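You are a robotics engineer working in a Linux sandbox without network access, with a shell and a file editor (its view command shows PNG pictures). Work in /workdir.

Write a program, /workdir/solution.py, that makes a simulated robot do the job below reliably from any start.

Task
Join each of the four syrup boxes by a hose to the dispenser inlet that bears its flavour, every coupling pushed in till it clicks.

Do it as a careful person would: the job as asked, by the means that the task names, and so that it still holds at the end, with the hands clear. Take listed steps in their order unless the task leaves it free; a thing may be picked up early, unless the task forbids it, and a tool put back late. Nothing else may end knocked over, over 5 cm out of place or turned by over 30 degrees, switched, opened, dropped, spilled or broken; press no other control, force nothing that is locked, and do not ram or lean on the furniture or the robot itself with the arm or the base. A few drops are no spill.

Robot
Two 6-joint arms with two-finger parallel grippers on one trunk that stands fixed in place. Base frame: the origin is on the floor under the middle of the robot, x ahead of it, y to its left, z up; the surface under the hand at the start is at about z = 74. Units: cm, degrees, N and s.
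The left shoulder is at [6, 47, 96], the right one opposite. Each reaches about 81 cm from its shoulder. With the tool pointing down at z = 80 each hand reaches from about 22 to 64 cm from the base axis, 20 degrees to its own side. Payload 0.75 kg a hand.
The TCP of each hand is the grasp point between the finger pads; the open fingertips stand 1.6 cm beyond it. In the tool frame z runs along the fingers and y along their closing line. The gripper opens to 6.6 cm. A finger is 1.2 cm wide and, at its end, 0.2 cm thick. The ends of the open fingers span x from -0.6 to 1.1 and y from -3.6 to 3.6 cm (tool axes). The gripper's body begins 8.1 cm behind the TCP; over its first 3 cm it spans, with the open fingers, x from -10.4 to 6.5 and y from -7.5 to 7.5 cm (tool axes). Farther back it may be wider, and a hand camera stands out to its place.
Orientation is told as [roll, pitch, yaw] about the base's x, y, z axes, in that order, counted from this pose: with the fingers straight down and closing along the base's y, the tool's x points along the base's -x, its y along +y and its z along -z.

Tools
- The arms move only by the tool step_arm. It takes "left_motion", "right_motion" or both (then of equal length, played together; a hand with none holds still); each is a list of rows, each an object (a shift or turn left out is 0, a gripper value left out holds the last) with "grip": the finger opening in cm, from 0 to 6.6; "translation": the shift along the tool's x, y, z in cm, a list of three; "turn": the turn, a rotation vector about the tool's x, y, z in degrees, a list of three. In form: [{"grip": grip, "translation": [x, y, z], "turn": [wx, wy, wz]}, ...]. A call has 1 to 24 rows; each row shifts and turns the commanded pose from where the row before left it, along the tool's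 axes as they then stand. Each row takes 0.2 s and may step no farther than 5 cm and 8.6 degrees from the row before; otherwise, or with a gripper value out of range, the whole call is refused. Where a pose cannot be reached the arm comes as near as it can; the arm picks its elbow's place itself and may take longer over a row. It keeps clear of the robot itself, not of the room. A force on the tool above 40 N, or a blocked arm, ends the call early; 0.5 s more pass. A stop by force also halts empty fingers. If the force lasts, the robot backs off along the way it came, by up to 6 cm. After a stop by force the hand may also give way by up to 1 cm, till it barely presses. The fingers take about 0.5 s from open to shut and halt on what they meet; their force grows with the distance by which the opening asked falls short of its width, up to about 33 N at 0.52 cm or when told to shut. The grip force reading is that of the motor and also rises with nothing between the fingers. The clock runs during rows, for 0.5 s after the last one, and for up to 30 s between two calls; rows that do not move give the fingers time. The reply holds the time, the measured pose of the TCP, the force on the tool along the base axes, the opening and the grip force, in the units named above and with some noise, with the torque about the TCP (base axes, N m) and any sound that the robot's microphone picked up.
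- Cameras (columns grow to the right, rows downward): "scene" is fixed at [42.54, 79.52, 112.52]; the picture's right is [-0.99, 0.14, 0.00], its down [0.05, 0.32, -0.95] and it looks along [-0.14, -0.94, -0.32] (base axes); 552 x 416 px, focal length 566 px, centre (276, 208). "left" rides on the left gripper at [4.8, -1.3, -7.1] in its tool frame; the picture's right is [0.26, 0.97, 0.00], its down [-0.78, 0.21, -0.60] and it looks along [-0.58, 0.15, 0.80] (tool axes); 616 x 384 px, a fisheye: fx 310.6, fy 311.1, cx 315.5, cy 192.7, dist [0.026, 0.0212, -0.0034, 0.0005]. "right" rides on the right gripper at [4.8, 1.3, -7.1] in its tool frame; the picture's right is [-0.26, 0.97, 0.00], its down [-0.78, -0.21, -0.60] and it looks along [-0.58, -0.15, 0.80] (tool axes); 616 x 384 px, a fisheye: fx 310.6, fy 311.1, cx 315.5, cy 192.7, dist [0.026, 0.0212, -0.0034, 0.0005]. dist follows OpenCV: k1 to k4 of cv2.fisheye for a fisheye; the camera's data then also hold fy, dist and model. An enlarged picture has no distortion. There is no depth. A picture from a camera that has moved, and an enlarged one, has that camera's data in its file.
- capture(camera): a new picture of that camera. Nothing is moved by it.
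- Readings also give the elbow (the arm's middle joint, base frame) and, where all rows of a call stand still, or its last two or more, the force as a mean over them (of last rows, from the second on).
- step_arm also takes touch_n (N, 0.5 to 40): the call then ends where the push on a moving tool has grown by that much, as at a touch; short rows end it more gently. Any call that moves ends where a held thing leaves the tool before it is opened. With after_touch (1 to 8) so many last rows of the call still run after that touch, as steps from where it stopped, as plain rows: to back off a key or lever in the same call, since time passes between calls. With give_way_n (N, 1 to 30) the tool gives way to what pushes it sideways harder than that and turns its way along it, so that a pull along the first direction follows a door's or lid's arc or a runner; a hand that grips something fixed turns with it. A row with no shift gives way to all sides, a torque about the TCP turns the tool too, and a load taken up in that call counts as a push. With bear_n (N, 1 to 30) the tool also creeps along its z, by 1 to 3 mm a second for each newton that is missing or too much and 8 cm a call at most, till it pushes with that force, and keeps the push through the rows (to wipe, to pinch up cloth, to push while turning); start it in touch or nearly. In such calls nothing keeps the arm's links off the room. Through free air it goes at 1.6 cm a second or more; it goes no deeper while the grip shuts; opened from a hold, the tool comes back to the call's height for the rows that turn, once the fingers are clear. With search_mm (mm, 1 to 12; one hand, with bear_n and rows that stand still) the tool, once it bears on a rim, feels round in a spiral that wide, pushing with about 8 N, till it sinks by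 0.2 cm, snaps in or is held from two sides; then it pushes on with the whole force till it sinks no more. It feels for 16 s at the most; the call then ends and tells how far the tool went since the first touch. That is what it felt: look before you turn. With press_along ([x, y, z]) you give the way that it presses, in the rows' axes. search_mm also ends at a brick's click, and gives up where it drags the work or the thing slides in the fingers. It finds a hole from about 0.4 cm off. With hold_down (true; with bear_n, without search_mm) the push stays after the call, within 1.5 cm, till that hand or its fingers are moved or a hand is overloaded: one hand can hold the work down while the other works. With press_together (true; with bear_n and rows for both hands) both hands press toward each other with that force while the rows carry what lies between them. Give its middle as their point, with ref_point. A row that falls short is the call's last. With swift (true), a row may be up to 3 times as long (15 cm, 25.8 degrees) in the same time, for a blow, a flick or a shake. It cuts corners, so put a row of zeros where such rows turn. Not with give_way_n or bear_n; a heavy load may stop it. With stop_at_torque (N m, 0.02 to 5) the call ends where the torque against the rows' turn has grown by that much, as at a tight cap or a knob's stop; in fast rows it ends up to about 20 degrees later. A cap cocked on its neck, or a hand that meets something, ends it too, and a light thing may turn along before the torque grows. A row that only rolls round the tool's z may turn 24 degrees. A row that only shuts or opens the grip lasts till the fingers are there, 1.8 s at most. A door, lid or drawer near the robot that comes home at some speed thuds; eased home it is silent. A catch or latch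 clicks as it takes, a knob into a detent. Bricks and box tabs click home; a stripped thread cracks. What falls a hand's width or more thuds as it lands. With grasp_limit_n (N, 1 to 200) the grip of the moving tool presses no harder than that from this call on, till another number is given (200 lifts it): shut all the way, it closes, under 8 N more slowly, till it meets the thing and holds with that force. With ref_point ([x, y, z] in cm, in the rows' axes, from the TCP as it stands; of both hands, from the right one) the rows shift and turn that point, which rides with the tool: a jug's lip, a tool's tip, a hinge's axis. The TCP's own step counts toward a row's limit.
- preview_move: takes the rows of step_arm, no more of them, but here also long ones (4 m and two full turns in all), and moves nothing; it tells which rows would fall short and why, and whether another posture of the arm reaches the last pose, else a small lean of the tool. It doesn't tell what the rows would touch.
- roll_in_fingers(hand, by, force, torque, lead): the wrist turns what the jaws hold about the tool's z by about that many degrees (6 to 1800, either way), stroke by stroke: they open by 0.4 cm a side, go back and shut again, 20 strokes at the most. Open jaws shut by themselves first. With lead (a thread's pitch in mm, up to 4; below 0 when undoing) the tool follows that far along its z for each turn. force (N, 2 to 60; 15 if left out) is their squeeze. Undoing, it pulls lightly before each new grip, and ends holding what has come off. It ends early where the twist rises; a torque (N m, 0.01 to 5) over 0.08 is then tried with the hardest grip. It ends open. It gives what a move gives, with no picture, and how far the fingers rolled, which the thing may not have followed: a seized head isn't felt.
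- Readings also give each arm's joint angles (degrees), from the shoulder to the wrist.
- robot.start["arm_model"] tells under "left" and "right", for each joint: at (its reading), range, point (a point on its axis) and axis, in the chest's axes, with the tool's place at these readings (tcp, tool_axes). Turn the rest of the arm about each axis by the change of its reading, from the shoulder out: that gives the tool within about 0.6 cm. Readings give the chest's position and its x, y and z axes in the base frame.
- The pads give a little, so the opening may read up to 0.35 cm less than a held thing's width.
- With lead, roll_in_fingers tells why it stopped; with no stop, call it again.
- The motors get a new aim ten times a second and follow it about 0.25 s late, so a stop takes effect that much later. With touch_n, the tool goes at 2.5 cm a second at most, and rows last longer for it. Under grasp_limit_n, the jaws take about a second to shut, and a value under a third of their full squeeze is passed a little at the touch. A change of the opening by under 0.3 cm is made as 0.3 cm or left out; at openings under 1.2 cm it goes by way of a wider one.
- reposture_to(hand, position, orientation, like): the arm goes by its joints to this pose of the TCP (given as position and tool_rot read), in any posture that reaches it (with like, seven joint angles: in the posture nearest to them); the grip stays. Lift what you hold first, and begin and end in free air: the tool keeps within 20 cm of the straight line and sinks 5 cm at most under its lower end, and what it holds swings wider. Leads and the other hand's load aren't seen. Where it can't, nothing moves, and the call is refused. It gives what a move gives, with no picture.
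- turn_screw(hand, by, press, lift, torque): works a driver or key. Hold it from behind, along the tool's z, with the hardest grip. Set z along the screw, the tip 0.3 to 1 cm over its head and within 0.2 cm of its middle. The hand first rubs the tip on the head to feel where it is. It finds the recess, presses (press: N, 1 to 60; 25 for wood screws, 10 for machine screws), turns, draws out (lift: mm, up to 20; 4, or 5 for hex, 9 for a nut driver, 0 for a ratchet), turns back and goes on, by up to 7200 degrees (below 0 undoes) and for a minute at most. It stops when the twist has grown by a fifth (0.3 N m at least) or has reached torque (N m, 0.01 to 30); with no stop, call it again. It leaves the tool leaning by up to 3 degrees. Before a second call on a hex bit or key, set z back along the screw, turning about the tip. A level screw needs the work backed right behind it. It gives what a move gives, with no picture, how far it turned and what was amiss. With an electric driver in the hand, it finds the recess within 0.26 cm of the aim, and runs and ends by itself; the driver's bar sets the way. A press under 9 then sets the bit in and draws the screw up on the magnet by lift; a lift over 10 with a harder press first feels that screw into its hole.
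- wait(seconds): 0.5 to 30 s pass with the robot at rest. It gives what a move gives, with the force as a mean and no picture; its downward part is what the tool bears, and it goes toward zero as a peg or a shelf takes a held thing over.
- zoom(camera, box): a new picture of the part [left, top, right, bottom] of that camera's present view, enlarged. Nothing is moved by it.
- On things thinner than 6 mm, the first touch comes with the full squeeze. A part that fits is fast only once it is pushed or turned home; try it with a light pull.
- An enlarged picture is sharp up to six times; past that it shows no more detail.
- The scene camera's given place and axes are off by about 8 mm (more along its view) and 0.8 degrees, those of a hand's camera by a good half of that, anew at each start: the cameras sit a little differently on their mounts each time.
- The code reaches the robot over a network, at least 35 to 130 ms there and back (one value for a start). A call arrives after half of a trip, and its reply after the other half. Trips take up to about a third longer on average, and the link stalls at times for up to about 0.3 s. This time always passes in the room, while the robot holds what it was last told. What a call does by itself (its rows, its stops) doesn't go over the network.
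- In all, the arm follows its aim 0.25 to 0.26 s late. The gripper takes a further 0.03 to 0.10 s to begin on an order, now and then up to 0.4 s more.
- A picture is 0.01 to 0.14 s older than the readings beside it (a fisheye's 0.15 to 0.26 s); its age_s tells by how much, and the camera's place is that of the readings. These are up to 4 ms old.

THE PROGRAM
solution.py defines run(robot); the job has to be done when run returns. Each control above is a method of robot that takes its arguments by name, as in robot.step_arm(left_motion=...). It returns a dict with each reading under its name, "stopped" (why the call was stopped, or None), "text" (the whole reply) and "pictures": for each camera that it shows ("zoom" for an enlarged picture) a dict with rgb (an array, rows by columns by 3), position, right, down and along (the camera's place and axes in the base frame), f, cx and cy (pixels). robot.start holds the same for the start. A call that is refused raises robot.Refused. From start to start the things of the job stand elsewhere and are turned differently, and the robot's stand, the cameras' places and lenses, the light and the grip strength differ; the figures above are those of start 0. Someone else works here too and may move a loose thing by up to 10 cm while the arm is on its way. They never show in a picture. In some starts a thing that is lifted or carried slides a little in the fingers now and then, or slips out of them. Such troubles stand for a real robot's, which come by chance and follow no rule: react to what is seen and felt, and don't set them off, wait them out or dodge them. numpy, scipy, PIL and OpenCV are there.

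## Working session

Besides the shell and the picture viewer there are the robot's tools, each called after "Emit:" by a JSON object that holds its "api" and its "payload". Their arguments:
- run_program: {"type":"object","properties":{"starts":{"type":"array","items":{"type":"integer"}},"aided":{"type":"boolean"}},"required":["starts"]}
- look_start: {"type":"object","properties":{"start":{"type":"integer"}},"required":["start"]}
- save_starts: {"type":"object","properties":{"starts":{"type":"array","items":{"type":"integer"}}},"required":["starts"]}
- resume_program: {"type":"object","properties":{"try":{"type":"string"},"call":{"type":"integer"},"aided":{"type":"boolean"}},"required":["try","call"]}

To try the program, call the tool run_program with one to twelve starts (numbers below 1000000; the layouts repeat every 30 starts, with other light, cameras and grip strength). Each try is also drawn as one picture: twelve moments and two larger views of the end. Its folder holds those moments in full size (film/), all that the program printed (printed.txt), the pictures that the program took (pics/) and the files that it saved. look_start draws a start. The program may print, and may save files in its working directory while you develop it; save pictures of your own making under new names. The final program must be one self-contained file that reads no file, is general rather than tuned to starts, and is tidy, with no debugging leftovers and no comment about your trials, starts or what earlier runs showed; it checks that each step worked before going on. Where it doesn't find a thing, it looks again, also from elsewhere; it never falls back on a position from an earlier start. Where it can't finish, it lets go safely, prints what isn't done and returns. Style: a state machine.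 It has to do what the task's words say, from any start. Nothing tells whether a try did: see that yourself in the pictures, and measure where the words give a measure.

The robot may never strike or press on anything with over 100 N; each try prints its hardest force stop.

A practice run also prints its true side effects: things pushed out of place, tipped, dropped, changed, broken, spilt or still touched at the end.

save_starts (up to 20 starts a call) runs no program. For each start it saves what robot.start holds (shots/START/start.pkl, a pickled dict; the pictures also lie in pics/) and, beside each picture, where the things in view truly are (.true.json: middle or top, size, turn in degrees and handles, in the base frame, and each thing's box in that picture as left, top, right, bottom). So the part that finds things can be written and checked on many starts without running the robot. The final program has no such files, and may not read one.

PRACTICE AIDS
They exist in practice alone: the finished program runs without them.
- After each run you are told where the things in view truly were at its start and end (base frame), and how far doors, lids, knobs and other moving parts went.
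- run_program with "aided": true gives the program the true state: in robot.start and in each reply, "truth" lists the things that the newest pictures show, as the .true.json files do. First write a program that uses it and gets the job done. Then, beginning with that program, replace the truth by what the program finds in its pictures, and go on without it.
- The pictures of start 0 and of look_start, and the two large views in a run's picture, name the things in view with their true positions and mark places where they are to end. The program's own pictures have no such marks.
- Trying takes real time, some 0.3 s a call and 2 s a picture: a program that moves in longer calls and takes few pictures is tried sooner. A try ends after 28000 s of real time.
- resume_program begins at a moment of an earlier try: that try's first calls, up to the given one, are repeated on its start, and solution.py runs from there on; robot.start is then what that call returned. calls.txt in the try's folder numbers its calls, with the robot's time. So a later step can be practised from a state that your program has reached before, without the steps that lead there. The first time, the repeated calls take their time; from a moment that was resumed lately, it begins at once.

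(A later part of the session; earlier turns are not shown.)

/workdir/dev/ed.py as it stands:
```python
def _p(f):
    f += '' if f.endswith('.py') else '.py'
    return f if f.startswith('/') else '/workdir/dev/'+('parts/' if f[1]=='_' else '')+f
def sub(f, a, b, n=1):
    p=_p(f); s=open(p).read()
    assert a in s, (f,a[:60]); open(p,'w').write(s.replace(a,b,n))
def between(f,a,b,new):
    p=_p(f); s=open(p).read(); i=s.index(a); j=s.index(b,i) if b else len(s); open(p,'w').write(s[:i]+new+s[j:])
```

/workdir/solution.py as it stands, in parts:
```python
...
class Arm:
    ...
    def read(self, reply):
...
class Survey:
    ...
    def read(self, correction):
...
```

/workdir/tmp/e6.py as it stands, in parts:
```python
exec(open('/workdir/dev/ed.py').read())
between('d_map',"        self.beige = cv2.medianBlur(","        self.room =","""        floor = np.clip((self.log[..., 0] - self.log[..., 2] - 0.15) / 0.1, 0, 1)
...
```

```bash
cd /workdir; sed -n 1,400p solution.py
```

```text
"""Joins each syrup box by a hose to the dispenser inlet of its flavour.

A hand's camera maps one side of the table, where the hoses are traced and the sockets found by their colours.
A hand then takes one coupling, leads it into its socket by sight and presses until the click is heard.
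The state machine that strings this together is the class Job, at the end.

Units are cm and N; angles are in radians, but the hand's tilt, roll and twist in degrees.
Places are in the base frame unless a name says otherwise.
"""
import itertools
from dataclasses import dataclass
from functools import cached_property
from typing import Callable, NamedTuple

import cv2
import numpy as np
from scipy import ndimage
from scipy.spatial.distance import cdist
from scipy.spatial.transform import Rotation

TABLE = 74.0
SOCKET_HEIGHT = TABLE + 4.2
CARRY_HEIGHT = TABLE + 15
X, Y, UP = np.eye(3)
LEVEL = X + Y


class Setback(Exception):
    """A step did not work; the job goes on from a new look at the table."""


class Covered(Setback):
    """A close look does not show a coupling in the open."""


class OutOfReach(Setback):
    """The working hand cannot plug into the socket where it finds it."""


# ------------------------------------------------------------------ geometry

def unit(v):
    return v / np.linalg.norm(v, axis=-1, keepdims=True)


def turn(rotation_vector):
    return Rotation.from_rotvec(rotation_vector).as_matrix()


def turn_vector(matrix):
    return Rotation.from_matrix(matrix).as_rotvec()


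def turn_between(a, b):
    """The smallest rotation that takes the direction a to b."""
    normal = np.cross(a, b)
    sine = np.linalg.norm(normal) + 1e-12
    return turn(normal / sine * np.arctan2(sine, a @ b))


def heading(angle):
    return np.array([np.cos(angle), np.sin(angle), 0.0])


def axes_along(axis):
    """Rows: the axis, the level direction to its left, and the one above both."""
    x, y, z = axis
    level = np.hypot(x, y) + 1e-12
    return np.array([axis, [-y / level, x / level, 0], [-z * x / level, -z * y / level, level]])


def grid(*ranges):
    return np.stack(np.meshgrid(*ranges, indexing='ij'), -1).reshape(-1, len(ranges))


class Pose(NamedTuple):
    """A place of the TCP; the columns of `axes` are the tool's axes."""
    position: np.ndarray
    axes: np.ndarray

    def shifted(self, by):
        return Pose(self.position + by, self.axes)

    def raised_to(self, height):
        return self.shifted(max(0, height - self.position[2]) * UP)

    def turned(self, rotation, pivot):
        return Pose(pivot + rotation @ (self.position - pivot), rotation @ self.axes)

    def to_base(self, points):
        return self.position + points @ self.axes.T

    def to_tool(self, points):
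        return (points - self.position) @ self.axes


class Line(NamedTuple):
    """A round part: its front end, and the axis from there into the part."""
    origin: np.ndarray
    axis: np.ndarray

    def at(self, distance):
        return self.origin + distance * self.axis

    def shifted(self, by):
        return Line(self.origin + by, self.axis)

    def to_base(self, pose):
        return Line(pose.to_base(self.origin), pose.axes @ self.axis)

    def to_tool(self, pose):
        return Line(pose.to_tool(self.origin), self.axis @ pose.axes)


def divided(start, goal, step):
    """The straight way between two poses, in equal steps of at most so many cm and 1.8 times as many degrees."""
    shift, spin = goal.position - start.position, turn_vector(start.axes.T @ goal.axes)
    count = int(max(np.linalg.norm(shift) / step, np.linalg.norm(spin) / np.radians(1.8 * step))) + 1
    return [Pose(start.position + share * shift, start.axes @ turn(share * spin)) for share in np.arange(1, count + 1) / count]


HAND_DOWN = np.diag([-1.0, 1.0, -1.0])


def hand_axes(forward, tilt, roll=0.0):
    """Tool axes for a hand that faces `forward`, leans back by `tilt` and to its right by `roll` degrees."""
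    lean = turn(np.radians(roll) * X) @ turn(-np.radians(tilt) * Y)
    return axes_along(forward).T @ lean @ HAND_DOWN


# ------------------------------------------------------------------ pictures and outline fitting

class Picture:
    """An image with the model of the camera that took it."""

    def __init__(self, data):
        self.rgb = data['rgb']
        self.size = np.array(self.rgb.shape[1::-1])
        self.eye = np.array(data['position'], float)
        self.axes = np.array([data['right'], data['down'], data['along']], float)
        self.focal = np.array([data['f'], data.get('fy', data['f'])])
        self.centre = np.array([data['cx'], data['cy']])
        self.fisheye = data['dist'] if data.get('model') == 'fisheye' else None
        self.log = np.log(cv2.GaussianBlur(self.rgb.astype('f4'), (0, 0), 0.8) + 15)
        self.clear = np.pad(np.ones(self.size[::-1] - 8, bool), 4)

    def project(self, points):
        local = (points - self.eye) @ self.axes.T
        sideways, ahead = local[..., :2], local[..., 2:]
        if self.fisheye is None:
            return self.centre + self.focal * sideways / np.maximum(ahead, 1e-3)
        radius = np.linalg.norm(sideways, axis=-1, keepdims=True) + 1e-9
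        angle = np.arctan2(radius, ahead)
        bent = angle * np.polyval([*self.fisheye[::-1], 1], angle ** 2)
        return self.centre + self.focal * sideways * bent / radius

    def ray(self, pixels):
        sideways = (np.asarray(pixels) - self.centre) / self.focal
        bent = np.linalg.norm(sideways, axis=-1, keepdims=True) + 1e-9
        angle = np.arctan(bent)
        for _ in range(0 if self.fisheye is None else 6):
            angle = bent / np.polyval([*self.fisheye[::-1], 1], angle ** 2)
        return np.concatenate([sideways / bent * np.sin(angle), np.cos(angle)], -1) @ self.axes

    def point(self, pixels, height):
        """Where the rays of these pixels come down to a height."""
        rays = self.ray(pixels)
        return self.eye + rays * (self.eye[2] - height) / np.maximum(-rays[..., 2:], 0.05)

    def shows(self, pixels):
        column, row = np.moveaxis(np.clip(pixels, 0, self.size - 1).astype(int), -1, 0)
        return self.clear[row, column]

    def leave_out(self, fingers, pose):
        """Marks the pixels that show the fingers."""
        pixels = np.indices(self.size).T + 0.5
        self.clear &= ~fingers.hide(pose.to_tool(self.eye), self.ray(pixels) @ pose.axes)

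    def heighten_colours(self):
        """Lets edges between grey and coloured things count for more than those of mere shading."""
        self.log += 1.5 * (self.log - self.log.mean(2, keepdims=True))

    def pixels_per_cm(self, point):
        return np.linalg.norm(self.project(point + 0.1 * self.axes[0]) - self.project(point)) * 10


def sample(image, pixels):
    """Values of an image at a two-dimensional array of places."""
    return cv2.remap(image, (pixels - 0.5).astype('f4'), None, cv2.INTER_LINEAR, borderMode=cv2.BORDER_REPLICATE)


@dataclass
class Lathe:
    """A turned shape, given by pairs (distance from its front end, radius)."""
    middle: float
    profile: list
    rims: list
    flanks: list

    def hides(self, line, eye, points):
        """Which of the points lie behind this shape as seen from the eye."""
        steps = np.r_[0.03, np.arange(0.06, 7, 0.07)][:, None]
        local = (points[:, None] + steps * unit(eye - points)[:, None] - line.origin) @ axes_along(line.axis).T
        lengths, radii = np.array(self.profile).T
        radius = np.interp(local[..., 0], lengths + 1e-6 * np.arange(len(lengths)), radii, left=0, right=0)
        return (np.hypot(local[..., 1], local[..., 2]) < radius - 0.004).any(1)

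    def outline(self, line, eye):
        """Points of the visible edges, and the edges' directions there."""
        frame = axes_along(line.axis)
        seen_from = frame @ (eye - line.origin)
        facing = np.arctan2(seen_from[2], seen_from[1])
        rows = []
        around = facing + (np.arange(40) + 0.5) * np.pi / 20
        for length, radius in self.rims:
            rows += [(length, radius * np.cos(a), radius * np.sin(a), 0, -np.sin(a), np.cos(a)) for a in around]
        for first, last, radius in self.flanks:
            half = np.arccos(min(1, radius / np.hypot(*seen_from[1:])))
            for a, length in itertools.product((facing - half, facing + half), np.arange(first, last, 0.12)):
                rows.append((length, radius * np.cos(a), radius * np.sin(a), 1, 0, 0))
        rows = np.array(rows)
        points, tangents = line.origin + rows[:, :3] @ frame, rows[:, 3:] @ frame
        visible = ~self.hides(line, eye, points)
        return points[visible], tangents[visible]


SOCKET = Lathe(middle=1.1,
               profile=[(0, 1.15), (0.1, 1.25), (1.8, 1.25), (1.8, 1.49), (2.2, 1.49)],
               rims=[(0, 0.52), (0, 1.15), (0.1, 1.25), (1.8, 1.25), (1.8, 1.49), (2.2, 1.49)],
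               flanks=[(0.2, 1.8, 1.25)])
COUPLING = Lathe(middle=3.1,
                 profile=[(0, 0.29), (0.12, 0.385), (1.48, 0.385), (1.48, 0.8), (1.58, 0.9), (4.59, 0.9), (4.69, 0.8),
                          (4.69, 0.6), (5.7, 0.53), (5.7, 0.4), (6.7, 0.4)],
                 rims=[(0.12, 0.385), (1.58, 0.9), (4.59, 0.9), (4.69, 0.8), (5.7, 0.53)],
                 flanks=[(1.64, 2.05, 0.9), (2.2, 4.1, 0.92), (4.2, 4.59, 0.9)])
SOCKET_LENGTH = 2.2
STEM_LENGTH = 1.48
COUPLING_LENGTH = 5.7


class Fingers:
    """The two fingers as the hand's camera sees them, in the tool's axes."""
    # One finger, shut: its knuckle, down its rear edge, across its tip and up its front edge.
    CORNERS = np.array([(1.8, 6, -2.7), (1.8, 2.05, -2.7), (1.45, 1.53, -1.47), (0.8, 0.18, 1.66),
                        (0.63, 0.02, 1.67), (-0.19, 0.02, 1.67), (-1.25, 0.31, -1.44)])
    middle = 0.0

    def __init__(self, opening):
        self.corners = {side: (self.CORNERS + opening / 2 * Y) * [1, side, 1] for side in (1, -1)}

    def outline(self, line, eye):
        edges = [(corners[i], corners[i + 1]) for corners in self.corners.values() for i in (2, 4, 5)]
        rows = np.array([(a + along * unit(b - a), unit(b - a)) for a, b in edges
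                         for along in np.arange(0.1, np.linalg.norm(b - a) - 0.05, 0.12)]) @ axes_along(line.axis)
        return line.origin + rows[:, 0], rows[:, 1]

    def hide(self, eye, rays):
        hidden = False
        for side, corners in self.corners.items():
            normals = -side * unit(np.cross(corners[:-1] - eye, corners[1:] - eye))
            knuckle, _, rear, _, tip, front = np.moveaxis(rays @ normals.T > -0.012, -1, 0)
            hidden = hidden | (knuckle | rear) & tip & front
        return hidden


# The share of an outline that has to meet edges for a fit to count.
LEAST_SHARE = 0.5


def edge_normals(picture, points, tangents):
    pixels = picture.project(points)
    along = unit(picture.project(points + 0.01 * tangents) - pixels)
    return pixels, np.c_[-along[:, 1], along[:, 0]]


def likely_lines(picture, shape, guess, shifts, axes, blur):
    """The shifted and turned guesses whose outlines agree best with the picture's edges, the best first."""
    middle = guess.at(shape.middle)
    sigma = blur * picture.pixels_per_cm(middle)
    smooth = cv2.GaussianBlur(picture.log, (0, 0), max(0.5, sigma / 3))
    dx, dy = (cv2.Sobel(smooth, -1, *order, scale=sigma / 8) for order in ((1, 0), (0, 1)))
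    tensor = np.dstack([(dx * dx - dy * dy).sum(2), 2 * (dx * dy).sum(2), (dx * dx + dy * dy).sum(2)])
    tensor = cv2.GaussianBlur(tensor[..., :2] / (tensor[..., 2:] + 0.015) * picture.clear[..., None], (0, 0), sigma)
    tensor -= cv2.GaussianBlur(tensor, (0, 0), 3 * sigma)
    found = []
    for axis in axes:
        line = Line(middle - shape.middle * axis, axis)
        points, tangents = (part[::2] for part in shape.outline(line, picture.eye))
        nx, ny = edge_normals(picture, points, tangents)[1].T
        pixels = picture.project(points + shifts[:, None])
        scores = sample(tensor, pixels).reshape(len(shifts), -1) @ np.c_[nx * nx - ny * ny, 2 * nx * ny].ravel() / len(points)
        best = []
        for i in np.argsort(-scores)[:100]:
            if len(best) < 3 and all(np.linalg.norm(shifts[i] - shifts[j]) > 8 * blur for j in best):
                best.append(i)
        found += [(scores[i], line.shifted(shifts[i])) for i in best]
    return [line for _, line in sorted(found, key=lambda item: -item[0])]


def nearest_edges(picture, pixels, normals, reach):
    """For each pixel the offset of the clearest edge nearby along its normal, and whether there is one."""
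    offsets = np.arange(-reach - 2, reach + 2.1, 0.5)
    across = pixels[:, None] + normals[:, None] * offsets[:, None]
    along = normals[:, None, ::-1] * [2, -2]
    values = sum(sample(picture.log, across + side * along) for side in (-1, 0, 1)) / 3
    slope, offsets = np.linalg.norm(values[:, 4:] - values[:, :-4], axis=2), offsets[3:-3]
    before, here, after = slope[:, :-2], slope[:, 1:-1], slope[:, 2:]
    merit = ((here > before) & (here >= after)) * np.minimum(here, 0.3) * np.exp(-(offsets / reach) ** 2)
    best = np.arange(len(pixels)), merit.argmax(1)
    fraction = 0.25 * (after - before)[best] / np.maximum((2 * here - before - after)[best], 1e-6)
    return offsets[best[1]] + fraction, (merit[best] > 0) & (here[best] > 0.05)


def refine(picture, shape, line, fixed_axis=False, covered=None):
    """Fits the shape's outline to the edges; returns its line and the share of the outline that met one."""
    scale = picture.pixels_per_cm(line.at(1))
    damping = np.diag([2, 2, 2] + [1e9 if fixed_axis else 50] * 2)
    share = 0.0
    for reach in np.maximum(np.array([0.14, 0.1, 0.07, 0.05, 0.035, 0.025, 0.025]) * scale, 2):
        points, tangents = shape.outline(line, picture.eye)
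        usable = picture.shows(picture.project(points))
        if covered is not None:
            usable &= ~covered(points)
        if usable.sum() < 0.35 * len(points):
            return line, 0.0
        points = points[usable]
        pixels, normals = edge_normals(picture, points, tangents[usable])
        offsets, present = nearest_edges(picture, pixels, normals, reach)
        pivots = axes_along(line.axis)[1:]
        moves = [*np.eye(3), *(np.cross(pivot, points - line.origin) for pivot in pivots)]
        slopes = np.array([((picture.project(points + 1e-3 * move) - pixels) * normals).sum(1) for move in moves]) * 1e3
        change = np.zeros(5)
        for _ in range(6):
            misses = offsets - change @ slopes
            weighted = slopes * present / (1 + (misses / max(reach / 4, 0.6)) ** 2)
            change = np.linalg.solve(weighted @ slopes.T + damping, weighted @ offsets)
        line = Line(line.origin + change[:3], turn(change[3:] @ pivots) @ line.axis)
        share = np.mean(present & (np.abs(misses) < 1))
    return line, share


def locate(picture, shape, guess, shifts, axes, blur=0.07, **options):
    """The best fit of the shape among the shifts and axes around the guess, and its share of met edges."""
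    best = guess, 0.0
    for count, start in enumerate(likely_lines(picture, shape, guess, shifts, axes, blur)[:12]):
        best = max(best, refine(picture, shape, start, **options), key=lambda fit: fit[1])
        if count >= 2 and best[1] > 0.75:
            break
    # A fit that is only half good has often taken one rim for the next, or a groove for the flank.
    sight = unit(best[0].at(shape.middle) - picture.eye)
    for along, deeper in [(0.15, 0), (-0.15, 0), (0, -0.7), (0, 0.7), (0.3, 0), (-0.3, 0), (0, -1.4), (0, 1.4),
                          (0.6, 0), (-0.6, 0), (0.15, -0.7), (-0.15, -0.7), (0.15, 0), (-0.15, 0)]:
        if 0.35 < best[1] < 0.75:
            axis = guess.axis if deeper else best[0].axis
            start = Line(best[0].at(shape.middle) + (along - shape.middle) * axis + deeper * sight, axis)
            best = max(best, refine(picture, shape, start, **options), key=lambda fit: fit[1])
    return best


def shifts_in_view(picture, point, sideways, deep):
    """Shifts of a point: finely across the line of sight, coarsely along it."""
    across = np.arange(-sideways, sideways + 1e-6, 0.1)
    return grid(np.arange(-deep, deep + 1e-6, 0.5), across, across) @ axes_along(unit(point - picture.eye))


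def axes_near(axis, yaws=(0,), pitches=(0,)):
    _, left, up = axes_along(axis)
    return [turn(np.radians(yaw * up + pitch * left)) @ axis for yaw in yaws for pitch in pitches]


# ------------------------------------------------------------------ sockets

# Colours as log(red / green), log(blue / green).
FLAVOURS = {'lemon': (0.17, -1.5), 'grape': (0.3, 0.85), 'mint': (-0.9, -0.4), 'peach': (0.65, -0.8)}


def colour_likeness(picture, flavour):
    colour = np.array(FLAVOURS[flavour], 'f4')
    chroma = (picture.log[..., ::2] - picture.log[..., 1:2]) / (colour @ colour)
    return np.clip(chroma @ colour - 1.5 * np.abs(chroma @ (colour[::-1] * [1, -1])), 0, 1).astype('f4') * picture.clear


def colour_spots(picture, flavour, pixels_per_cm, least):
    """The pixels of the socket-sized spots of a flavour's colour, the clearest first."""
    likeness = colour_likeness(picture, flavour)
    inner, outer = (cv2.GaussianBlur(likeness, (0, 0), width * pixels_per_cm) for width in (0.8, 1.6))
    contrast = inner - outer
    peaks = np.argwhere((contrast > least) & (contrast == ndimage.maximum_filter(contrast, int(3 * pixels_per_cm))))
    return [peak[::-1] + 0.5 for peak in sorted(peaks, key=lambda peak: -contrast[tuple(peak)])]


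def fit_socket(picture, flavour, middle, axis, yaws, deep):
    """The socket of this flavour whose middle lies near the given one, or None."""
    level = unit(axis * LEVEL)
    line, share = locate(picture, SOCKET, Line(middle - SOCKET.middle * level, level),
                         shifts_in_view(picture, middle, 1.5, deep), axes_near(level, yaws, (-4, 4)))
    face = line.origin + 0.85 * np.array([heading(a) for a in np.arange(0, 6.2, 0.3)])[:, [2, 0, 1]] @ axes_along(line.axis)
    coloured = np.median(sample(colour_likeness(picture, flavour), picture.project(face[None]))) > 0.2
    return line if coloured and share > LEAST_SHARE else None
```

```bash
cd /workdir; sed -n 400,575p solution.py; sed -n 906p solution.py; cat runs/058_start88/log.txt | grep -n -B12 -A12 "#131" | cut -c1-200 | head -70
```

```text
# ------------------------------------------------------------------ the arms

# The hand's housing, its rail, the motor with the wrist, and the camera: from and to along each of the tool's axes.
HAND_BODY = np.concatenate([grid(*(np.linspace(low, high, int((high - low) / 2.5) + 2) for low, high in part)) for part in (
    [(-10.4, -5), (-2.4, 2.4), (-14, -9.3)], [(-3, 3), (-7.5, 7.5), (-10.5, -7.6)],
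    [(-3.3, 3), (-3, 3), (-28, -10)], [(3.5, 7), (-3.3, 3.3), (-10, -6.5)])])


class Arm:
    """One arm: its kinematics, its newest readings and the pose that it is told to keep."""
    JOINTS = [0, 1, 3, 4, 5, 6]
    STIFFNESS = np.array([75, 230, 250, 55, 90, 17]) * 100.0
    REACH = 58.5
    LEAST_WRIST_BEND = np.radians(14)
    TRUNK_FRONT, TRUNK_TOP = 16.8, 90

    def __init__(self, robot, name):
        self.robot, self.name = robot, name
        self.side = 1 if name == 'left' else -1
        model = robot.start['arm_model'][name]
        chest = Pose(np.array(robot.start['chest position']), np.array(robot.start['chest axes']).T)
        self.home_angles = np.radians(model['at'])[self.JOINTS]
        self.limits = np.radians(model['range'])[self.JOINTS]
        self.pivots = chest.to_base(np.array(model['point'])[self.JOINTS])
        self.hinges = unit(np.array(model['axis'])[self.JOINTS] @ chest.axes.T)
        self.home = Pose(chest.to_base(np.array(model['tcp'])), chest.axes @ np.array(model['tool_axes']).T)
        self.shoulder = self.pivots[1]
        self.wrist = self.home.to_tool(self.pivots[4])
        self.clicks = 0
        self.read(robot.start)
        self.aim = self.pose
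        self.camera = self.pose.to_tool(np.array(robot.start['pictures'][name]['position']))
        self.camera_error, self.camera_fit = np.zeros(3), 0.0

    def read(self, reply):
        self.reply = reply
        self.clicks += 'snap' in reply['text']
        rotation = Rotation.from_euler('xyz', reply[self.name + '_tool_rot'], degrees=True).as_matrix()
        self.pose = Pose(np.array(reply[self.name + '_position']), rotation @ HAND_DOWN)
        self.angles = np.radians(reply[self.name + '_joint angles'])[self.JOINTS]
        self.opening, self.squeeze = reply[self.name + '_opening'], reply[self.name + '_grasp_force']
        self.force = np.array(reply[self.name + '_force'])

    def forward(self, angles):
        """The tool's pose and the Jacobian at these joint angles."""
        rotation, shift, hinges, pivots = np.eye(3), np.zeros(3), [], []
        steps = turn(self.hinges * (angles - self.home_angles)[:, None])
        for hinge, pivot, step in zip(self.hinges, self.pivots, steps):
            hinges.append(rotation @ hinge)
            pivots.append(rotation @ pivot + shift)
            rotation = rotation @ step
            shift = pivots[-1] - rotation @ pivot
        pose = Pose(rotation @ self.home.position + shift, rotation @ self.home.axes)
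        return pose, np.c_[np.cross(hinges, pose.position - pivots), hinges].T

    def solve(self, pose):
        """The joint angles for a pose, with the elbow up and the wrist bent downward."""
        angles = self.home_angles.copy()
        now, wanted = self.pivots[4] - self.shoulder, pose.to_base(self.wrist) - self.shoulder
        angles[0] += self.hinges[0, 2] * (np.arctan2(wanted[1], wanted[0]) - np.arctan2(now[1], now[0]))
        for _ in range(6):
            reached, jacobian = self.forward(angles)
            wrist = reached.to_base(self.wrist)
            slopes = jacobian[:3, :3] + np.cross(jacobian[3:, :3].T, wrist - reached.position).T
            angles[:3] += np.clip(np.linalg.solve(slopes, self.shoulder + wanted - wrist), -0.6, 0.6)
        angles[3:] = 0
        straight, jacobian = self.forward(angles)
        forearm, hinge, fingers = jacobian[3:, 3:].T
        frame = np.array([forearm, hinge, np.cross(forearm, hinge)])
        rest = frame @ pose.axes @ straight.axes.T @ frame.T
        angles[3:] = Rotation.from_matrix(rest).as_euler('XYX') * [1, 1, np.sign(forearm @ fingers)]
        return angles

    def stretch(self, pose):
        return np.linalg.norm(pose.to_base(self.wrist) - self.shoulder)

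    def reaches(self, pose, spare=0.0):
        x, _, z = pose.to_base(HAND_BODY).T
        blocked = (x < self.TRUNK_FRONT + 0.4 * spare) & (z < self.TRUNK_TOP) | (z < TABLE + 1.5)
        if blocked.any() or not 22 < self.stretch(pose) < self.REACH - spare:
            return False
        angles = self.solve(pose)
        margins = 0.1 + spare * np.array([0, 0, 0, 0, 0, 0.15])
        within = (angles > self.limits[:, 0] + margins) & (angles < self.limits[:, 1] - margins)
        return within.all() and angles[4] > self.LEAST_WRIST_BEND + np.radians(3 * spare)

    def route(self, start, goal):
        """Poses along a smooth motion of the joints that does not sag below the straight way."""
        first, last = self.solve(start), self.solve(goal)
        count = int(np.degrees(np.abs(last - first).max()) / 4) + 1
        poses = []
        for share in np.arange(1, count) / count:
            height = start.position[2] + share * (goal.position[2] - start.position[2])
            poses.append(self.forward(first + share * (last - first))[0].raised_to(height))
        return poses + [goal]

    def follow(self, poses, step=4.5, grip=None, **options):
        """Goes straight from pose to pose. Any stop but an awaited touch is a setback."""
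        aims = [self.aim]
        for goal in poses:
            aims += divided(aims[-1], goal, step)
        rows = [{'translation': list(a.to_tool(b.position)), 'turn': list(np.degrees(turn_vector(a.axes.T @ b.axes)))}
                for a, b in zip(aims, aims[1:])]
        rows.append({})
        if grip is not None:
            rows[0]['grip'] = grip
        for first in range(0, len(rows), 24):
            self.read(self.robot.step_arm(**{self.name + '_motion': rows[first:first + 24]}, **options))
            if 'lies on the row' in self.reply['text']:
                way = unit(aims[-1].position - aims[0].position)
                self.aim = aims[0].shifted((self.pose.position - aims[0].position) @ way * way)
                return
            if self.reply['stopped'] or 'out of reach' in self.reply['text']:
                self.aim = self.pose
                raise Setback(self.reply['stopped'] or 'a pose is out of reach')
        self.aim = aims[-1]

    def travel(self, goal, **options):
        self.follow(self.route(self.aim, goal), **options)

    def correct(self, goal, **options):
        """Moves the aim by what the readings lack of the goal, which makes up for friction and sag."""
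        aim = Pose(self.aim.position + goal.position - self.pose.position, goal.axes @ self.pose.axes.T @ self.aim.axes)
        self.follow([aim], step=1.5, **options)

    def renew_aim(self):
        """Tells the robot the aim outright, since rows only add to an aim that stops may have changed."""
        angles = Rotation.from_matrix(self.aim.axes @ HAND_DOWN).as_euler('xyz', degrees=True)
        self.read(self.robot.reposture_to(hand=self.name, position=list(self.aim.position), orientation=list(angles),
                                          like=self.reply[self.name + '_joint angles']))

    def grip(self, opening, **options):
        self.follow([], grip=opening, **options)

    def lag(self):
        """By how much friction and load keep each joint from its aim."""
        return self.solve(self.aim) - self.solve(self.pose)

    def pressing(self, pose, lag, force, point):
        """The aim at which the soft joints, held at this pose and lagging so, exert this force through this point."""
        angles = self.solve(pose)
        torques = self.forward(angles)[1].T @ np.r_[force, np.cross(point - pose.position, force)]
        return self.forward(angles + lag + torques / self.STIFFNESS)[0]

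    def calibrate_camera(self):
        """Learns from a picture of the open fingers where the camera really sits on the hand."""
        picture = Picture(self.robot.capture(camera=self.name)['pictures'][self.name])
        picture.eye, picture.axes = self.pose.to_tool(picture.eye), picture.axes @ self.pose.axes
        shifts = grid(*[np.arange(-1.8, 1.81, 0.15)] * 3)
        line, share = locate(picture, Fingers(self.opening), Line(np.zeros(3), X), shifts, axes_near(X, (-2, 0, 2)), 0.12)
        if share > max(self.camera_fit, LEAST_SHARE):
            self.camera, self.camera_error, self.camera_fit = picture.eye - line.origin, line.origin, share

    def develop(self, data):
        picture = Picture(data)
        picture.eye -= self.pose.axes @ self.camera_error
        picture.leave_out(Fingers(self.opening), self.pose)
        return picture

    def picture(self):
        return self.develop(self.robot.capture(camera=self.name)['pictures'][self.name])

    def close_up(self, overview, point, radius):
        """An enlarged picture of the surroundings of a point in the overview."""
        half = np.clip(radius * overview.pixels_per_cm(point), 52, 150)
        centre = np.clip(overview.project(point), half, overview.size - half)
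        box = [int(value) for value in (*(centre - half), *(centre + half))]
        return self.develop(self.robot.zoom(camera=self.name, box=box)['pictures']['zoom'])


# ------------------------------------------------------------------ a map of the hoses

def join_views(pictures):
    """Turns pictures taken from one spot so that each agrees with the one before."""
    """Pictures of the arm's side of the table, all from one spot that has the hinted place in view; each attempt has another."""
428-[722] look #127
429-  survey s128 #128
430-[732] choose #128
431-  ends 12.0@[ 37.21 -43.52] 16.6@[-10.83 -32.35] 19.7@[ 49.33 -33.92] 37.4@[54.36 -8.66]  #128
432-  target ('peach', 'inlet') {('right', 25): 0.1, ('right', 35): 0.2} 1 #128
433-  plan 0.00 right L([ 38.64 -46.15  74.9 ] [-0.48  0.88  0.  ]) Grasp(place=3.3, tilt=25, roll=0, opening=3.4, backward=False, on_hose=False, deeper=0) carry  #128
434-  judge true 4.2  #128
435-[732] go_to_coupling #129
436-  above 0 0 [-5.6  1.6  0. ] 0.10 #129
437-SETBACK go_to_coupling the hoses no longer lie as they did #130
438-[738] release #130
439-[738] look #130
440:  survey s131 #131
441:[748] choose #131
442:  ends 15.2@[ 26.12 -44.45] 16.2@[ 25.38 -49.8 ] 16.4@[ -7.93 -26.  ] 23.0@[ 50.66 -34.64]  #131
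443:  target ('peach', 'inlet') {('right', 25): 0.0, ('right', 35): 0.1} 1 #131
444:  plan 0.00 right L([ 25.27 -47.33  74.9 ] [0.28 0.96 0.  ]) Grasp(place=3.3, tilt=25, roll=-10, opening=3.4, backward=False, on_hose=False, deeper=0) carry  #131
445:  judge true 4.8 WRONG  #131
446-[748] go_to_coupling #132
447-  above 0 0 [-2.4 -2.6  0. ] 0.85 #132
448-  lying [-0.87 -1.09  0.27] [ 0.4   0.92 -0.02] 0.89 #134
449-[758] pick #134
450-  lying [-0.1   0.03 -0.07] [ 0.4   0.92 -0.01] 0.87 #135
451-   down [ 0.29 -0.25  2.25] [ 4.4  1.2 -2.4] #135
452-   down [ 0.41 -0.21  1.84] [ 1.9 -0.1  2.6] #135
453-   down [ 0.25 -0.13  1.41] [ 1.8 -0.5  1.7] #135
454-   down [-0.03 -0.08  0.79] [-0.1 -0.4  1.9] #135
455-   down [-0.02 -0.06  0.3 ] [ 0.3 -0.8  2.8] #135
456-   down [ 0.09 -0.01 -0.02] [ 1.6 -0.3  3.5] #135
457-  opening 1.66 #135
```

```bash
cd /workdir; n=$(grep -n "^class Job" solution.py | cut -d: -f1); m=$(grep -n "^def cheapest" solution.py | cut -d: -f1); sed -n "$m,${n}p" solution.py
```

```text
def cheapest(plans):
    return min(plans, key=lambda plan: plan.cost, default=None)


# ------------------------------------------------------------------ handling a coupling

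def hover(arm, goal, **options):
    """Goes to a pose by way of the height at which the hand clears the boxes."""
    above = goal.raised_to(CARRY_HEIGHT + 2)
    arm.follow(arm.route(arm.aim, above if arm.reaches(above) else goal) + [goal], **options)


def look_from_above(arm, survey, coupling, grasp):
    """How far off the survey this arm finds a coupling, when it looks from just above it."""
    middle, forward = coupling.at(COUPLING.middle), coupling.axis if grasp.backward else -coupling.axis
    for tilt, roll in sorted(itertools.product((0, 12, 25, 35), (0, 12, -12, 24, -24)), key=np.linalg.norm):
        axes = hand_axes(forward, tilt, roll)
        pose = Pose(middle - axes @ (arm.camera + [-8, 0, 22]), axes).raised_to(CARRY_HEIGHT + 1)
        if arm.reaches(pose, spare=1) and survey.obstacles.hand_clearance(pose, 6.6) > 2.5:
            break
    else:
        pose = backed_off(grasp.pose(coupling), 5).raised_to(CARRY_HEIGHT)
    hover(arm, pose, grip=6.6)
    area = HoseMap([arm.picture()], middle - 10, middle + 10)
    offset, likeness = area.offset_from(survey.map, middle, survey.edge)
    if likeness < (0.4 if np.linalg.norm(offset) < 4 else 0.65):
        raise Setback('the hoses no longer lie as they did')
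    return offset


def see_coupling(arm, guess, roughly):
    """A lying coupling, from a close look at where it is guessed to be, `roughly` or by an earlier look."""
    middle, level = guess.at(COUPLING.middle), unit(guess.axis * LEVEL)
    picture = arm.close_up(arm.picture(), middle, 5 if roughly else 4)
    picture.heighten_colours()
    yaws = range(-12, 13, 6)
    flat, steep = axes_near(level, yaws, (-12, -6, 0, 5, 10, 15)), axes_near(level, yaws, (-18, -8, 0, 12, 20, 28))
    searches = [(1.8, 1.5, flat), (2.8, 2, steep)] if roughly else [(0.6, 0.5, [guess.axis]), (0.8, 1.5, flat)]
    for sideways, deep, axes in searches:
        found, share = locate(picture, COUPLING, guess, shifts_in_view(picture, middle, sideways, deep), axes)
        if share > 0.62 and found.at(COUPLING.middle)[2] < middle[2] + 2.3:
            return found
    raise Covered('the coupling does not lie open where it was')


def see_stretch(arm, guess, roughly):
    """Likewise a stretch of hose."""
    middle, left = guess.at(COUPLING.middle), axes_along(guess.axis)[1]
    area = HoseMap([arm.picture()], middle - 8, middle + 8)
    options = [lying(middle + aside * left, axis) for axis in axes_near(guess.axis, range(-12, 13, 4))
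               for aside in np.linspace(-1, 1, 41) * (2 if roughly else 0.8)]
    found = max(options, key=lambda stretch: area.share(area.white, stretch) - 0.1 * distance(stretch, guess))
    if area.share(area.white, found) < 0.5:
        raise Setback('the hose does not lie where it was')
    return found


def approach(arm, survey, coupling, grasp):
    """Brings the open fingers over a surveyed coupling; returns that as the hand finds it."""
    offset = look_from_above(arm, survey, coupling, grasp)
    if grasp.on_hose and arm.side == survey.side:
        # A straight hose looks the same all along, and the arm that made the survey is never far off it.
        offset -= (offset @ coupling.axis - np.clip(offset @ coupling.axis, -1, 1)) * coupling.axis
    coupling = coupling.shifted(offset)
    hover(arm, backed_off(grasp.pose(coupling), 5.5), grip=4.2)
    return (see_stretch if grasp.on_hose else see_coupling)(arm, coupling, roughly=True)


def descend(arm, goal, upward, lowest):
    """Lowers the fingers in short steps until they touch something or are down; returns their height above the goal."""
    for _ in range(20):
        height = (arm.pose.position - goal.position) @ upward
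        if arm.force @ upward > 7:
            arm.follow([arm.aim.shifted(0.25 * upward)])
            break
        if height < lowest + 0.2:
            break
        arm.correct(goal.shifted(max(lowest, height - (0.55 if height > 0.6 else 0.25)) * upward))
    return height


def take(arm, coupling, grasp):
    """Grips a lying coupling from just above it; returns how it lies in the tool's axes."""
    arm.correct(backed_off(grasp.pose(coupling), 3.2))
    coupling = (see_stretch if grasp.on_hose else see_coupling)(arm, coupling, roughly=False)
    goal, upward = grasp.pose(coupling), grasp.upward(coupling)
    arm.correct(goal.shifted(2.4 * upward), grip=grasp.opening)
    # A hose is so thin that the fingertips have to touch the table.
    if descend(arm, goal, upward, -1.2 if grasp.on_hose else 0) > 0.75:
        raise Setback('a finger has come down on something')
    arm.grip(0, grasp_limit_n=15 if grasp.on_hose else 200)
    if 1.3 < arm.opening < 1.6 and not grasp.on_hose:
        # Only the ends of the fingers hold the coupling, above its widest part.
        arm.grip(2.3)
        arm.follow([arm.aim.shifted(-0.6 * upward)])
        arm.grip(0)
    check_grip(arm, grasp)
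    return coupling.to_tool(arm.pose)


def lift(arm, held, grasp):
    lifted = arm.aim.shifted(2 * UP)
    back = 2 * held.to_base(arm.pose).axis + UP
    arm.follow([lifted, lifted.shifted(back), backed_off(lifted, 5).raised_to(CARRY_HEIGHT)], step=2.5)
    check_grip(arm, grasp)


def pull(arm, tug):
    """Draws a gently gripped hose along, step by step. If it comes taut and drags or pries, the hand goes back."""
    offset = arm.aim.position - tug.grasp.pose(tug.stretch).position
    arm.follow([arm.aim.shifted(UP)], grasp_limit_n=3)
    poses, squeeze, opening, drags = [arm.aim], arm.squeeze, arm.opening, [0]
    for pose in tug.way:
        poses += arm.route(poses[-1], pose.shifted(offset))
    steps = [poses[0]]
    for pose in poses[1:]:
        steps += divided(steps[-1], pose, 0.5)
    steps = steps[::-4][::-1]
    for count, step in enumerate(steps):
        way = unit(step.position - arm.aim.position + 1e-9)
        arm.follow([step], step=2.5)
        drags.append(-arm.force @ way)
        if arm.squeeze > squeeze + 7 or arm.opening > opening + 0.25 or drags[-1] > 16 or tug.tethered and min(drags[-2:]) > 11:
            # A loose hose is not let go from on high.
            low = next((i for i in range(count, 0, -1) if tug.tethered or steps[i].position[2] < TABLE + 9), 0)
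            arm.follow(steps[max(0, low - (5 if tug.tethered else 1)):count + 1][::-1], step=2.5)
            raise Setback('the hose is caught')
        check_grip(arm, tug.grasp)


def check_grip(arm, grasp):
    least, most = (0.25, 1.2) if grasp.on_hose else (1.45, 2.0)
    if not least < arm.opening < most:
        raise Setback('the fingers do not hold what they should')


def lay_down(arm, goal):
    hover(arm, goal.shifted(3 * UP), step=3)
    arm.correct(goal.shifted(1.5 * UP))
    arm.correct(goal.shifted(0.3 * UP))


def pivot(arm, goal):
    """Presses the slanting coupling on the table under a light grip, so that it turns level between the fingers."""
    hover(arm, goal.shifted(3.5 * UP), step=3)
    arm.correct(goal.shifted(2.4 * UP), grasp_limit_n=3)
    descend(arm, goal, UP, -1.2)
    arm.grip(0, grasp_limit_n=200)


def let_go(arm):
    """Opens the fingers a little and draws them off upward."""
    arm.aim = arm.aim if np.linalg.norm(arm.aim.position - arm.pose.position) < 5 else arm.pose
    arm.grip(np.clip(arm.opening, 3.0, 6.6), grasp_limit_n=200)
    if arm.aim.position[2] < CARRY_HEIGHT:
        clear = backed_off(arm.aim, 5)
        arm.follow([clear, clear.raised_to(CARRY_HEIGHT + 2)], step=2.5)


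def see_held(arm, picture, held):
    """The coupling between the fingers, in the tool's axes; where it is not to be made out, it stays as it was `held`."""
    guess = held.to_base(arm.pose)
    coupling, share = refine(picture, COUPLING, guess)
    if share < 0.65:
        shifts = grid(np.arange(-1.4, 1.41, 0.1), np.arange(-0.4, 0.41, 0.1), np.arange(-0.9, 0.91, 0.15))
        pitched = [turn(np.radians(pitch) * arm.pose.axes[:, 1]) @ guess.axis for pitch in range(-30, 31, 5)]
        coupling, share = max((coupling, share), locate(picture, COUPLING, guess, shifts @ axes_along(guess.axis), pitched),
                              key=lambda fit: fit[1])
    coupling = coupling.to_tool(arm.pose)
    between_fingers = abs(coupling.at(COUPLING.middle)[1]) < 0.35 and abs(coupling.axis[1]) < 0.2
    return coupling if share > LEAST_SHARE and between_fingers else held


def fingertip_view(arm, overview):
    return arm.close_up(overview, overview.eye + 10 * overview.ray((320, 175)), 3.8)


def search_socket(arm, overview, flavour, guess):
    """The socket of this flavour near the guess, as the overview shows it, or None."""
    middle = guess.at(SOCKET.middle)
    pixels = colour_spots(overview, flavour, overview.pixels_per_cm(middle), 0.06)
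    spots = overview.point(np.reshape(pixels, (-1, 2)), middle[2])
    for spot in sorted(spots, key=lambda spot: np.linalg.norm(spot - middle))[:2]:
        if np.linalg.norm(spot - middle) < 13:
            socket = fit_socket(arm.close_up(overview, spot, 3.5), flavour, spot, guess.axis, (-16, -8, 0, 8, 16), 2.5)
            if socket is not None:
                return socket
    return None


def find_socket(arm, held, flavour, guess, roll):
    """Carries the coupling to above the socket and looks for it; returns the hold and the socket as seen from there."""
    axes = plugging_pose(held, guess, 0, roll).axes
    for sight in ((-4.5, -7, 20), (-4.5, 7, 20), (-10, -9, 24), (-2, 9, 24)):
        pose = Pose(guess.origin - axes @ (arm.camera + np.multiply(sight, [1, -arm.side, 1])), axes).raised_to(CARRY_HEIGHT)
        if arm.reaches(pose):
            arm.travel(pose, step=3.5)
            overview = arm.picture()
            socket = search_socket(arm, overview, flavour, guess)
            if socket is not None:
                return see_held(arm, fingertip_view(arm, overview), held), socket
    raise Setback('the socket is not to be seen')


class Plugging:
    """Leads a held coupling into a socket by sight, and presses it home."""

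    def __init__(self, arm, held, socket, flavour, roll):
        self.arm, self.held, self.socket, self.roll = arm, held, socket, roll
        self.lags, self.twist, self.inside = {}, 0, False
        front, middle = self.pose(4.5), socket.at(SOCKET.middle)
        # A finger may hide the socket.
        for aside in (1.2, 2.4, 0):
            arm.travel(front.shifted(front.axes @ [0, -aside * arm.side, 0] + 0.7 * UP), step=3)
            self.overview = arm.picture()
            picture = arm.close_up(self.overview, middle, 3.5)
            self.socket = fit_socket(picture, flavour, middle, socket.axis, range(-10, 11, 5), 1.5)
            if self.socket is not None:
                return
        raise Setback('the socket is lost from sight')

    def pose(self, gap, twist=0):
        return plugging_pose(self.held, self.socket, gap, self.roll + twist)

    def tip(self):
        """How deep the tip is in the socket, and how far off its axis."""
        depth, *aside = axes_along(self.socket.axis) @ (self.arm.pose.to_base(self.held.origin) - self.socket.origin)
        return depth, np.linalg.norm(aside)

    def measure(self, settled):
        """Fits the coupling and, unless that hides it, the socket anew in one picture; a `settled` socket keeps its axis."""
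        picture = fingertip_view(self.arm, self.overview)
        self.held = see_held(self.arm, picture, self.held)
        coupling = self.held.to_base(self.arm.pose)
        options = dict(fixed_axis=settled, covered=lambda points: COUPLING.hides(coupling, picture.eye, points))
        fit = refine(picture, SOCKET, self.socket, **options)
        if 0 < fit[1] < 0.7:
            shifts = shifts_in_view(picture, self.socket.at(SOCKET.middle), 0.8, 0.5)
            axes = axes_near(self.socket.axis, (0,) if settled else (-5, 0, 5))
            fit = max(fit, locate(picture, SOCKET, self.socket, shifts, axes, **options), key=lambda fit: fit[1])
        if fit[1] > LEAST_SHARE:
            self.socket = fit[0]

    def rehearse(self):
        """Twists to and fro in free air, to learn how the joints lag either way."""
        for twist in (-TWIST, TWIST, -TWIST):
            self.arm.follow([self.pose(3, twist)], step=3)
            self.lags[twist] = self.arm.lag()
        self.arm.follow([self.pose(3)], step=3)

    def line_up(self):
        for gap in (2.4, 1.7, 1.1, 0.5, 0.35, 0.25):
            self.arm.correct(self.pose(gap))
            self.measure(settled=gap < 1.5)
            if gap < 1 and self.tip()[1] < 0.1:
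                return

    def enter(self):
        """Pushes straight on from before the mouth; returns whether the tip has gone in."""
        arm = self.arm
        arm.correct(self.pose(0.05))
        lag, axis = arm.lag(), self.socket.axis
        for force in (3, 6, 9, 12, 15, 18):
            pose = self.pose(-np.clip(self.tip()[0] + 0.15, 0, STEM_LENGTH))
            arm.follow([arm.pressing(pose, lag, force * axis, self.socket.origin)], step=3)
            if self.tip()[0] > 0.7 or self.tip()[1] > 0.5:
                break
        self.measure(settled=True)
        return self.tip()[0] > 0.3 and self.tip()[1] < 0.25

    def strokes(self, forces):
        """Presses with these forces in turn while twisting to and fro, which eases the seal; yields after each stroke."""
        arm = self.arm
        for force, twist in itertools.product(forces, (TWIST, -TWIST, TWIST, -TWIST)):
            gap = -min(self.tip()[0], STEM_LENGTH + 0.3)
            arm.follow([arm.pressing(self.pose(gap, angle), self.lags[twist], force * self.socket.axis, self.socket.origin)
                        for angle in np.linspace(self.twist, twist, 5)], step=3)
            self.twist = twist
            yield

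    def ease_off(self):
        arm = self.arm
        arm.follow([arm.pressing(arm.pose, np.mean(list(self.lags.values()), 0), np.zeros(3), self.socket.origin)], step=3)

    def press_home(self):
        """Returns whether the coupling has clicked home; if not, it is out of the socket again."""
        clicks = self.arm.clicks
        self.inside = self.inside or self.enter()
        if self.inside and self.arm.clicks == clicks:
            for _ in self.strokes((12, 14, 16, 18, 20, 22, 24)):
                if self.arm.clicks > clicks or self.tip()[1] > 0.7:
                    break
        if self.arm.clicks > clicks:
            self.ease_off()
            return True
        self.draw_out()
        return False

    def draw_out(self):
        if self.tip()[0] > 0.3 and not any(self.tip()[0] < 0 for _ in self.strokes((-6, -10, -14, -17, -20))):
            self.ease_off()
            self.inside = True
            raise Setback('the coupling neither clicks nor comes out')
        self.inside = False
        self.arm.follow([self.pose(1.5, self.twist), self.pose(3)], step=2)
        self.twist = 0

    def take_again(self):
        """Lets go of the coupling, which sticks half way in the socket, and grips it anew."""
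        arm, grasp = self.arm, Grasp(tilt=np.clip(tilt_of(self.held), 25, 35), roll=self.roll, opening=2.7)
        coupling = Line(self.socket.at(0.8), -self.socket.axis)
        let_go(arm)
        hover(arm, backed_off(grasp.pose(coupling), 5.5), grip=4.2)
        self.inside = False
        coupling = see_coupling(arm, coupling, roughly=True)
        self.held, self.inside, self.twist = take(arm, coupling, grasp._replace(deeper=0.5)), True, 0
        self.socket = self.socket.shifted(self.held.to_base(arm.pose).at(0.8) - self.socket.origin)
        self.measure(settled=True)


# ------------------------------------------------------------------ the job

class Plan(NamedTuple):
    """Which arm takes the end of which hose how, and the state that follows."""
    cost: float
    hose: Hose
    arm: Arm
    grasp: Grasp
    then: Callable


class Job:
```

```bash
cd /workdir; grep -c EMPTY runs/05[4-8]*/log.txt | grep -v ":0"; python3 - <<'E'
exec(open('/workdir/dev/ed.py').read())
sub('e_plan','''"""Pictures of the arm's side of the table, all from one spot that has the hinted place in view; each attempt has another."""''','''"""Pictures of the arm's side of the table from one spot, which has a hinted place in view; each attempt has another."""''')
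E
python3 dev/final.py; grep -n -i -E "note\(|keep\(|truth|open\(|pickle|start [0-9]|trial|debug" solution.py; cp solution.py dev/final_059.py; md5sum solution.py
```

```text
unused arg outline eye
undefined set() | unused globals []
2161 lines; long: []
a0cf082363e38f95849796a5896b7be1  solution.py
```

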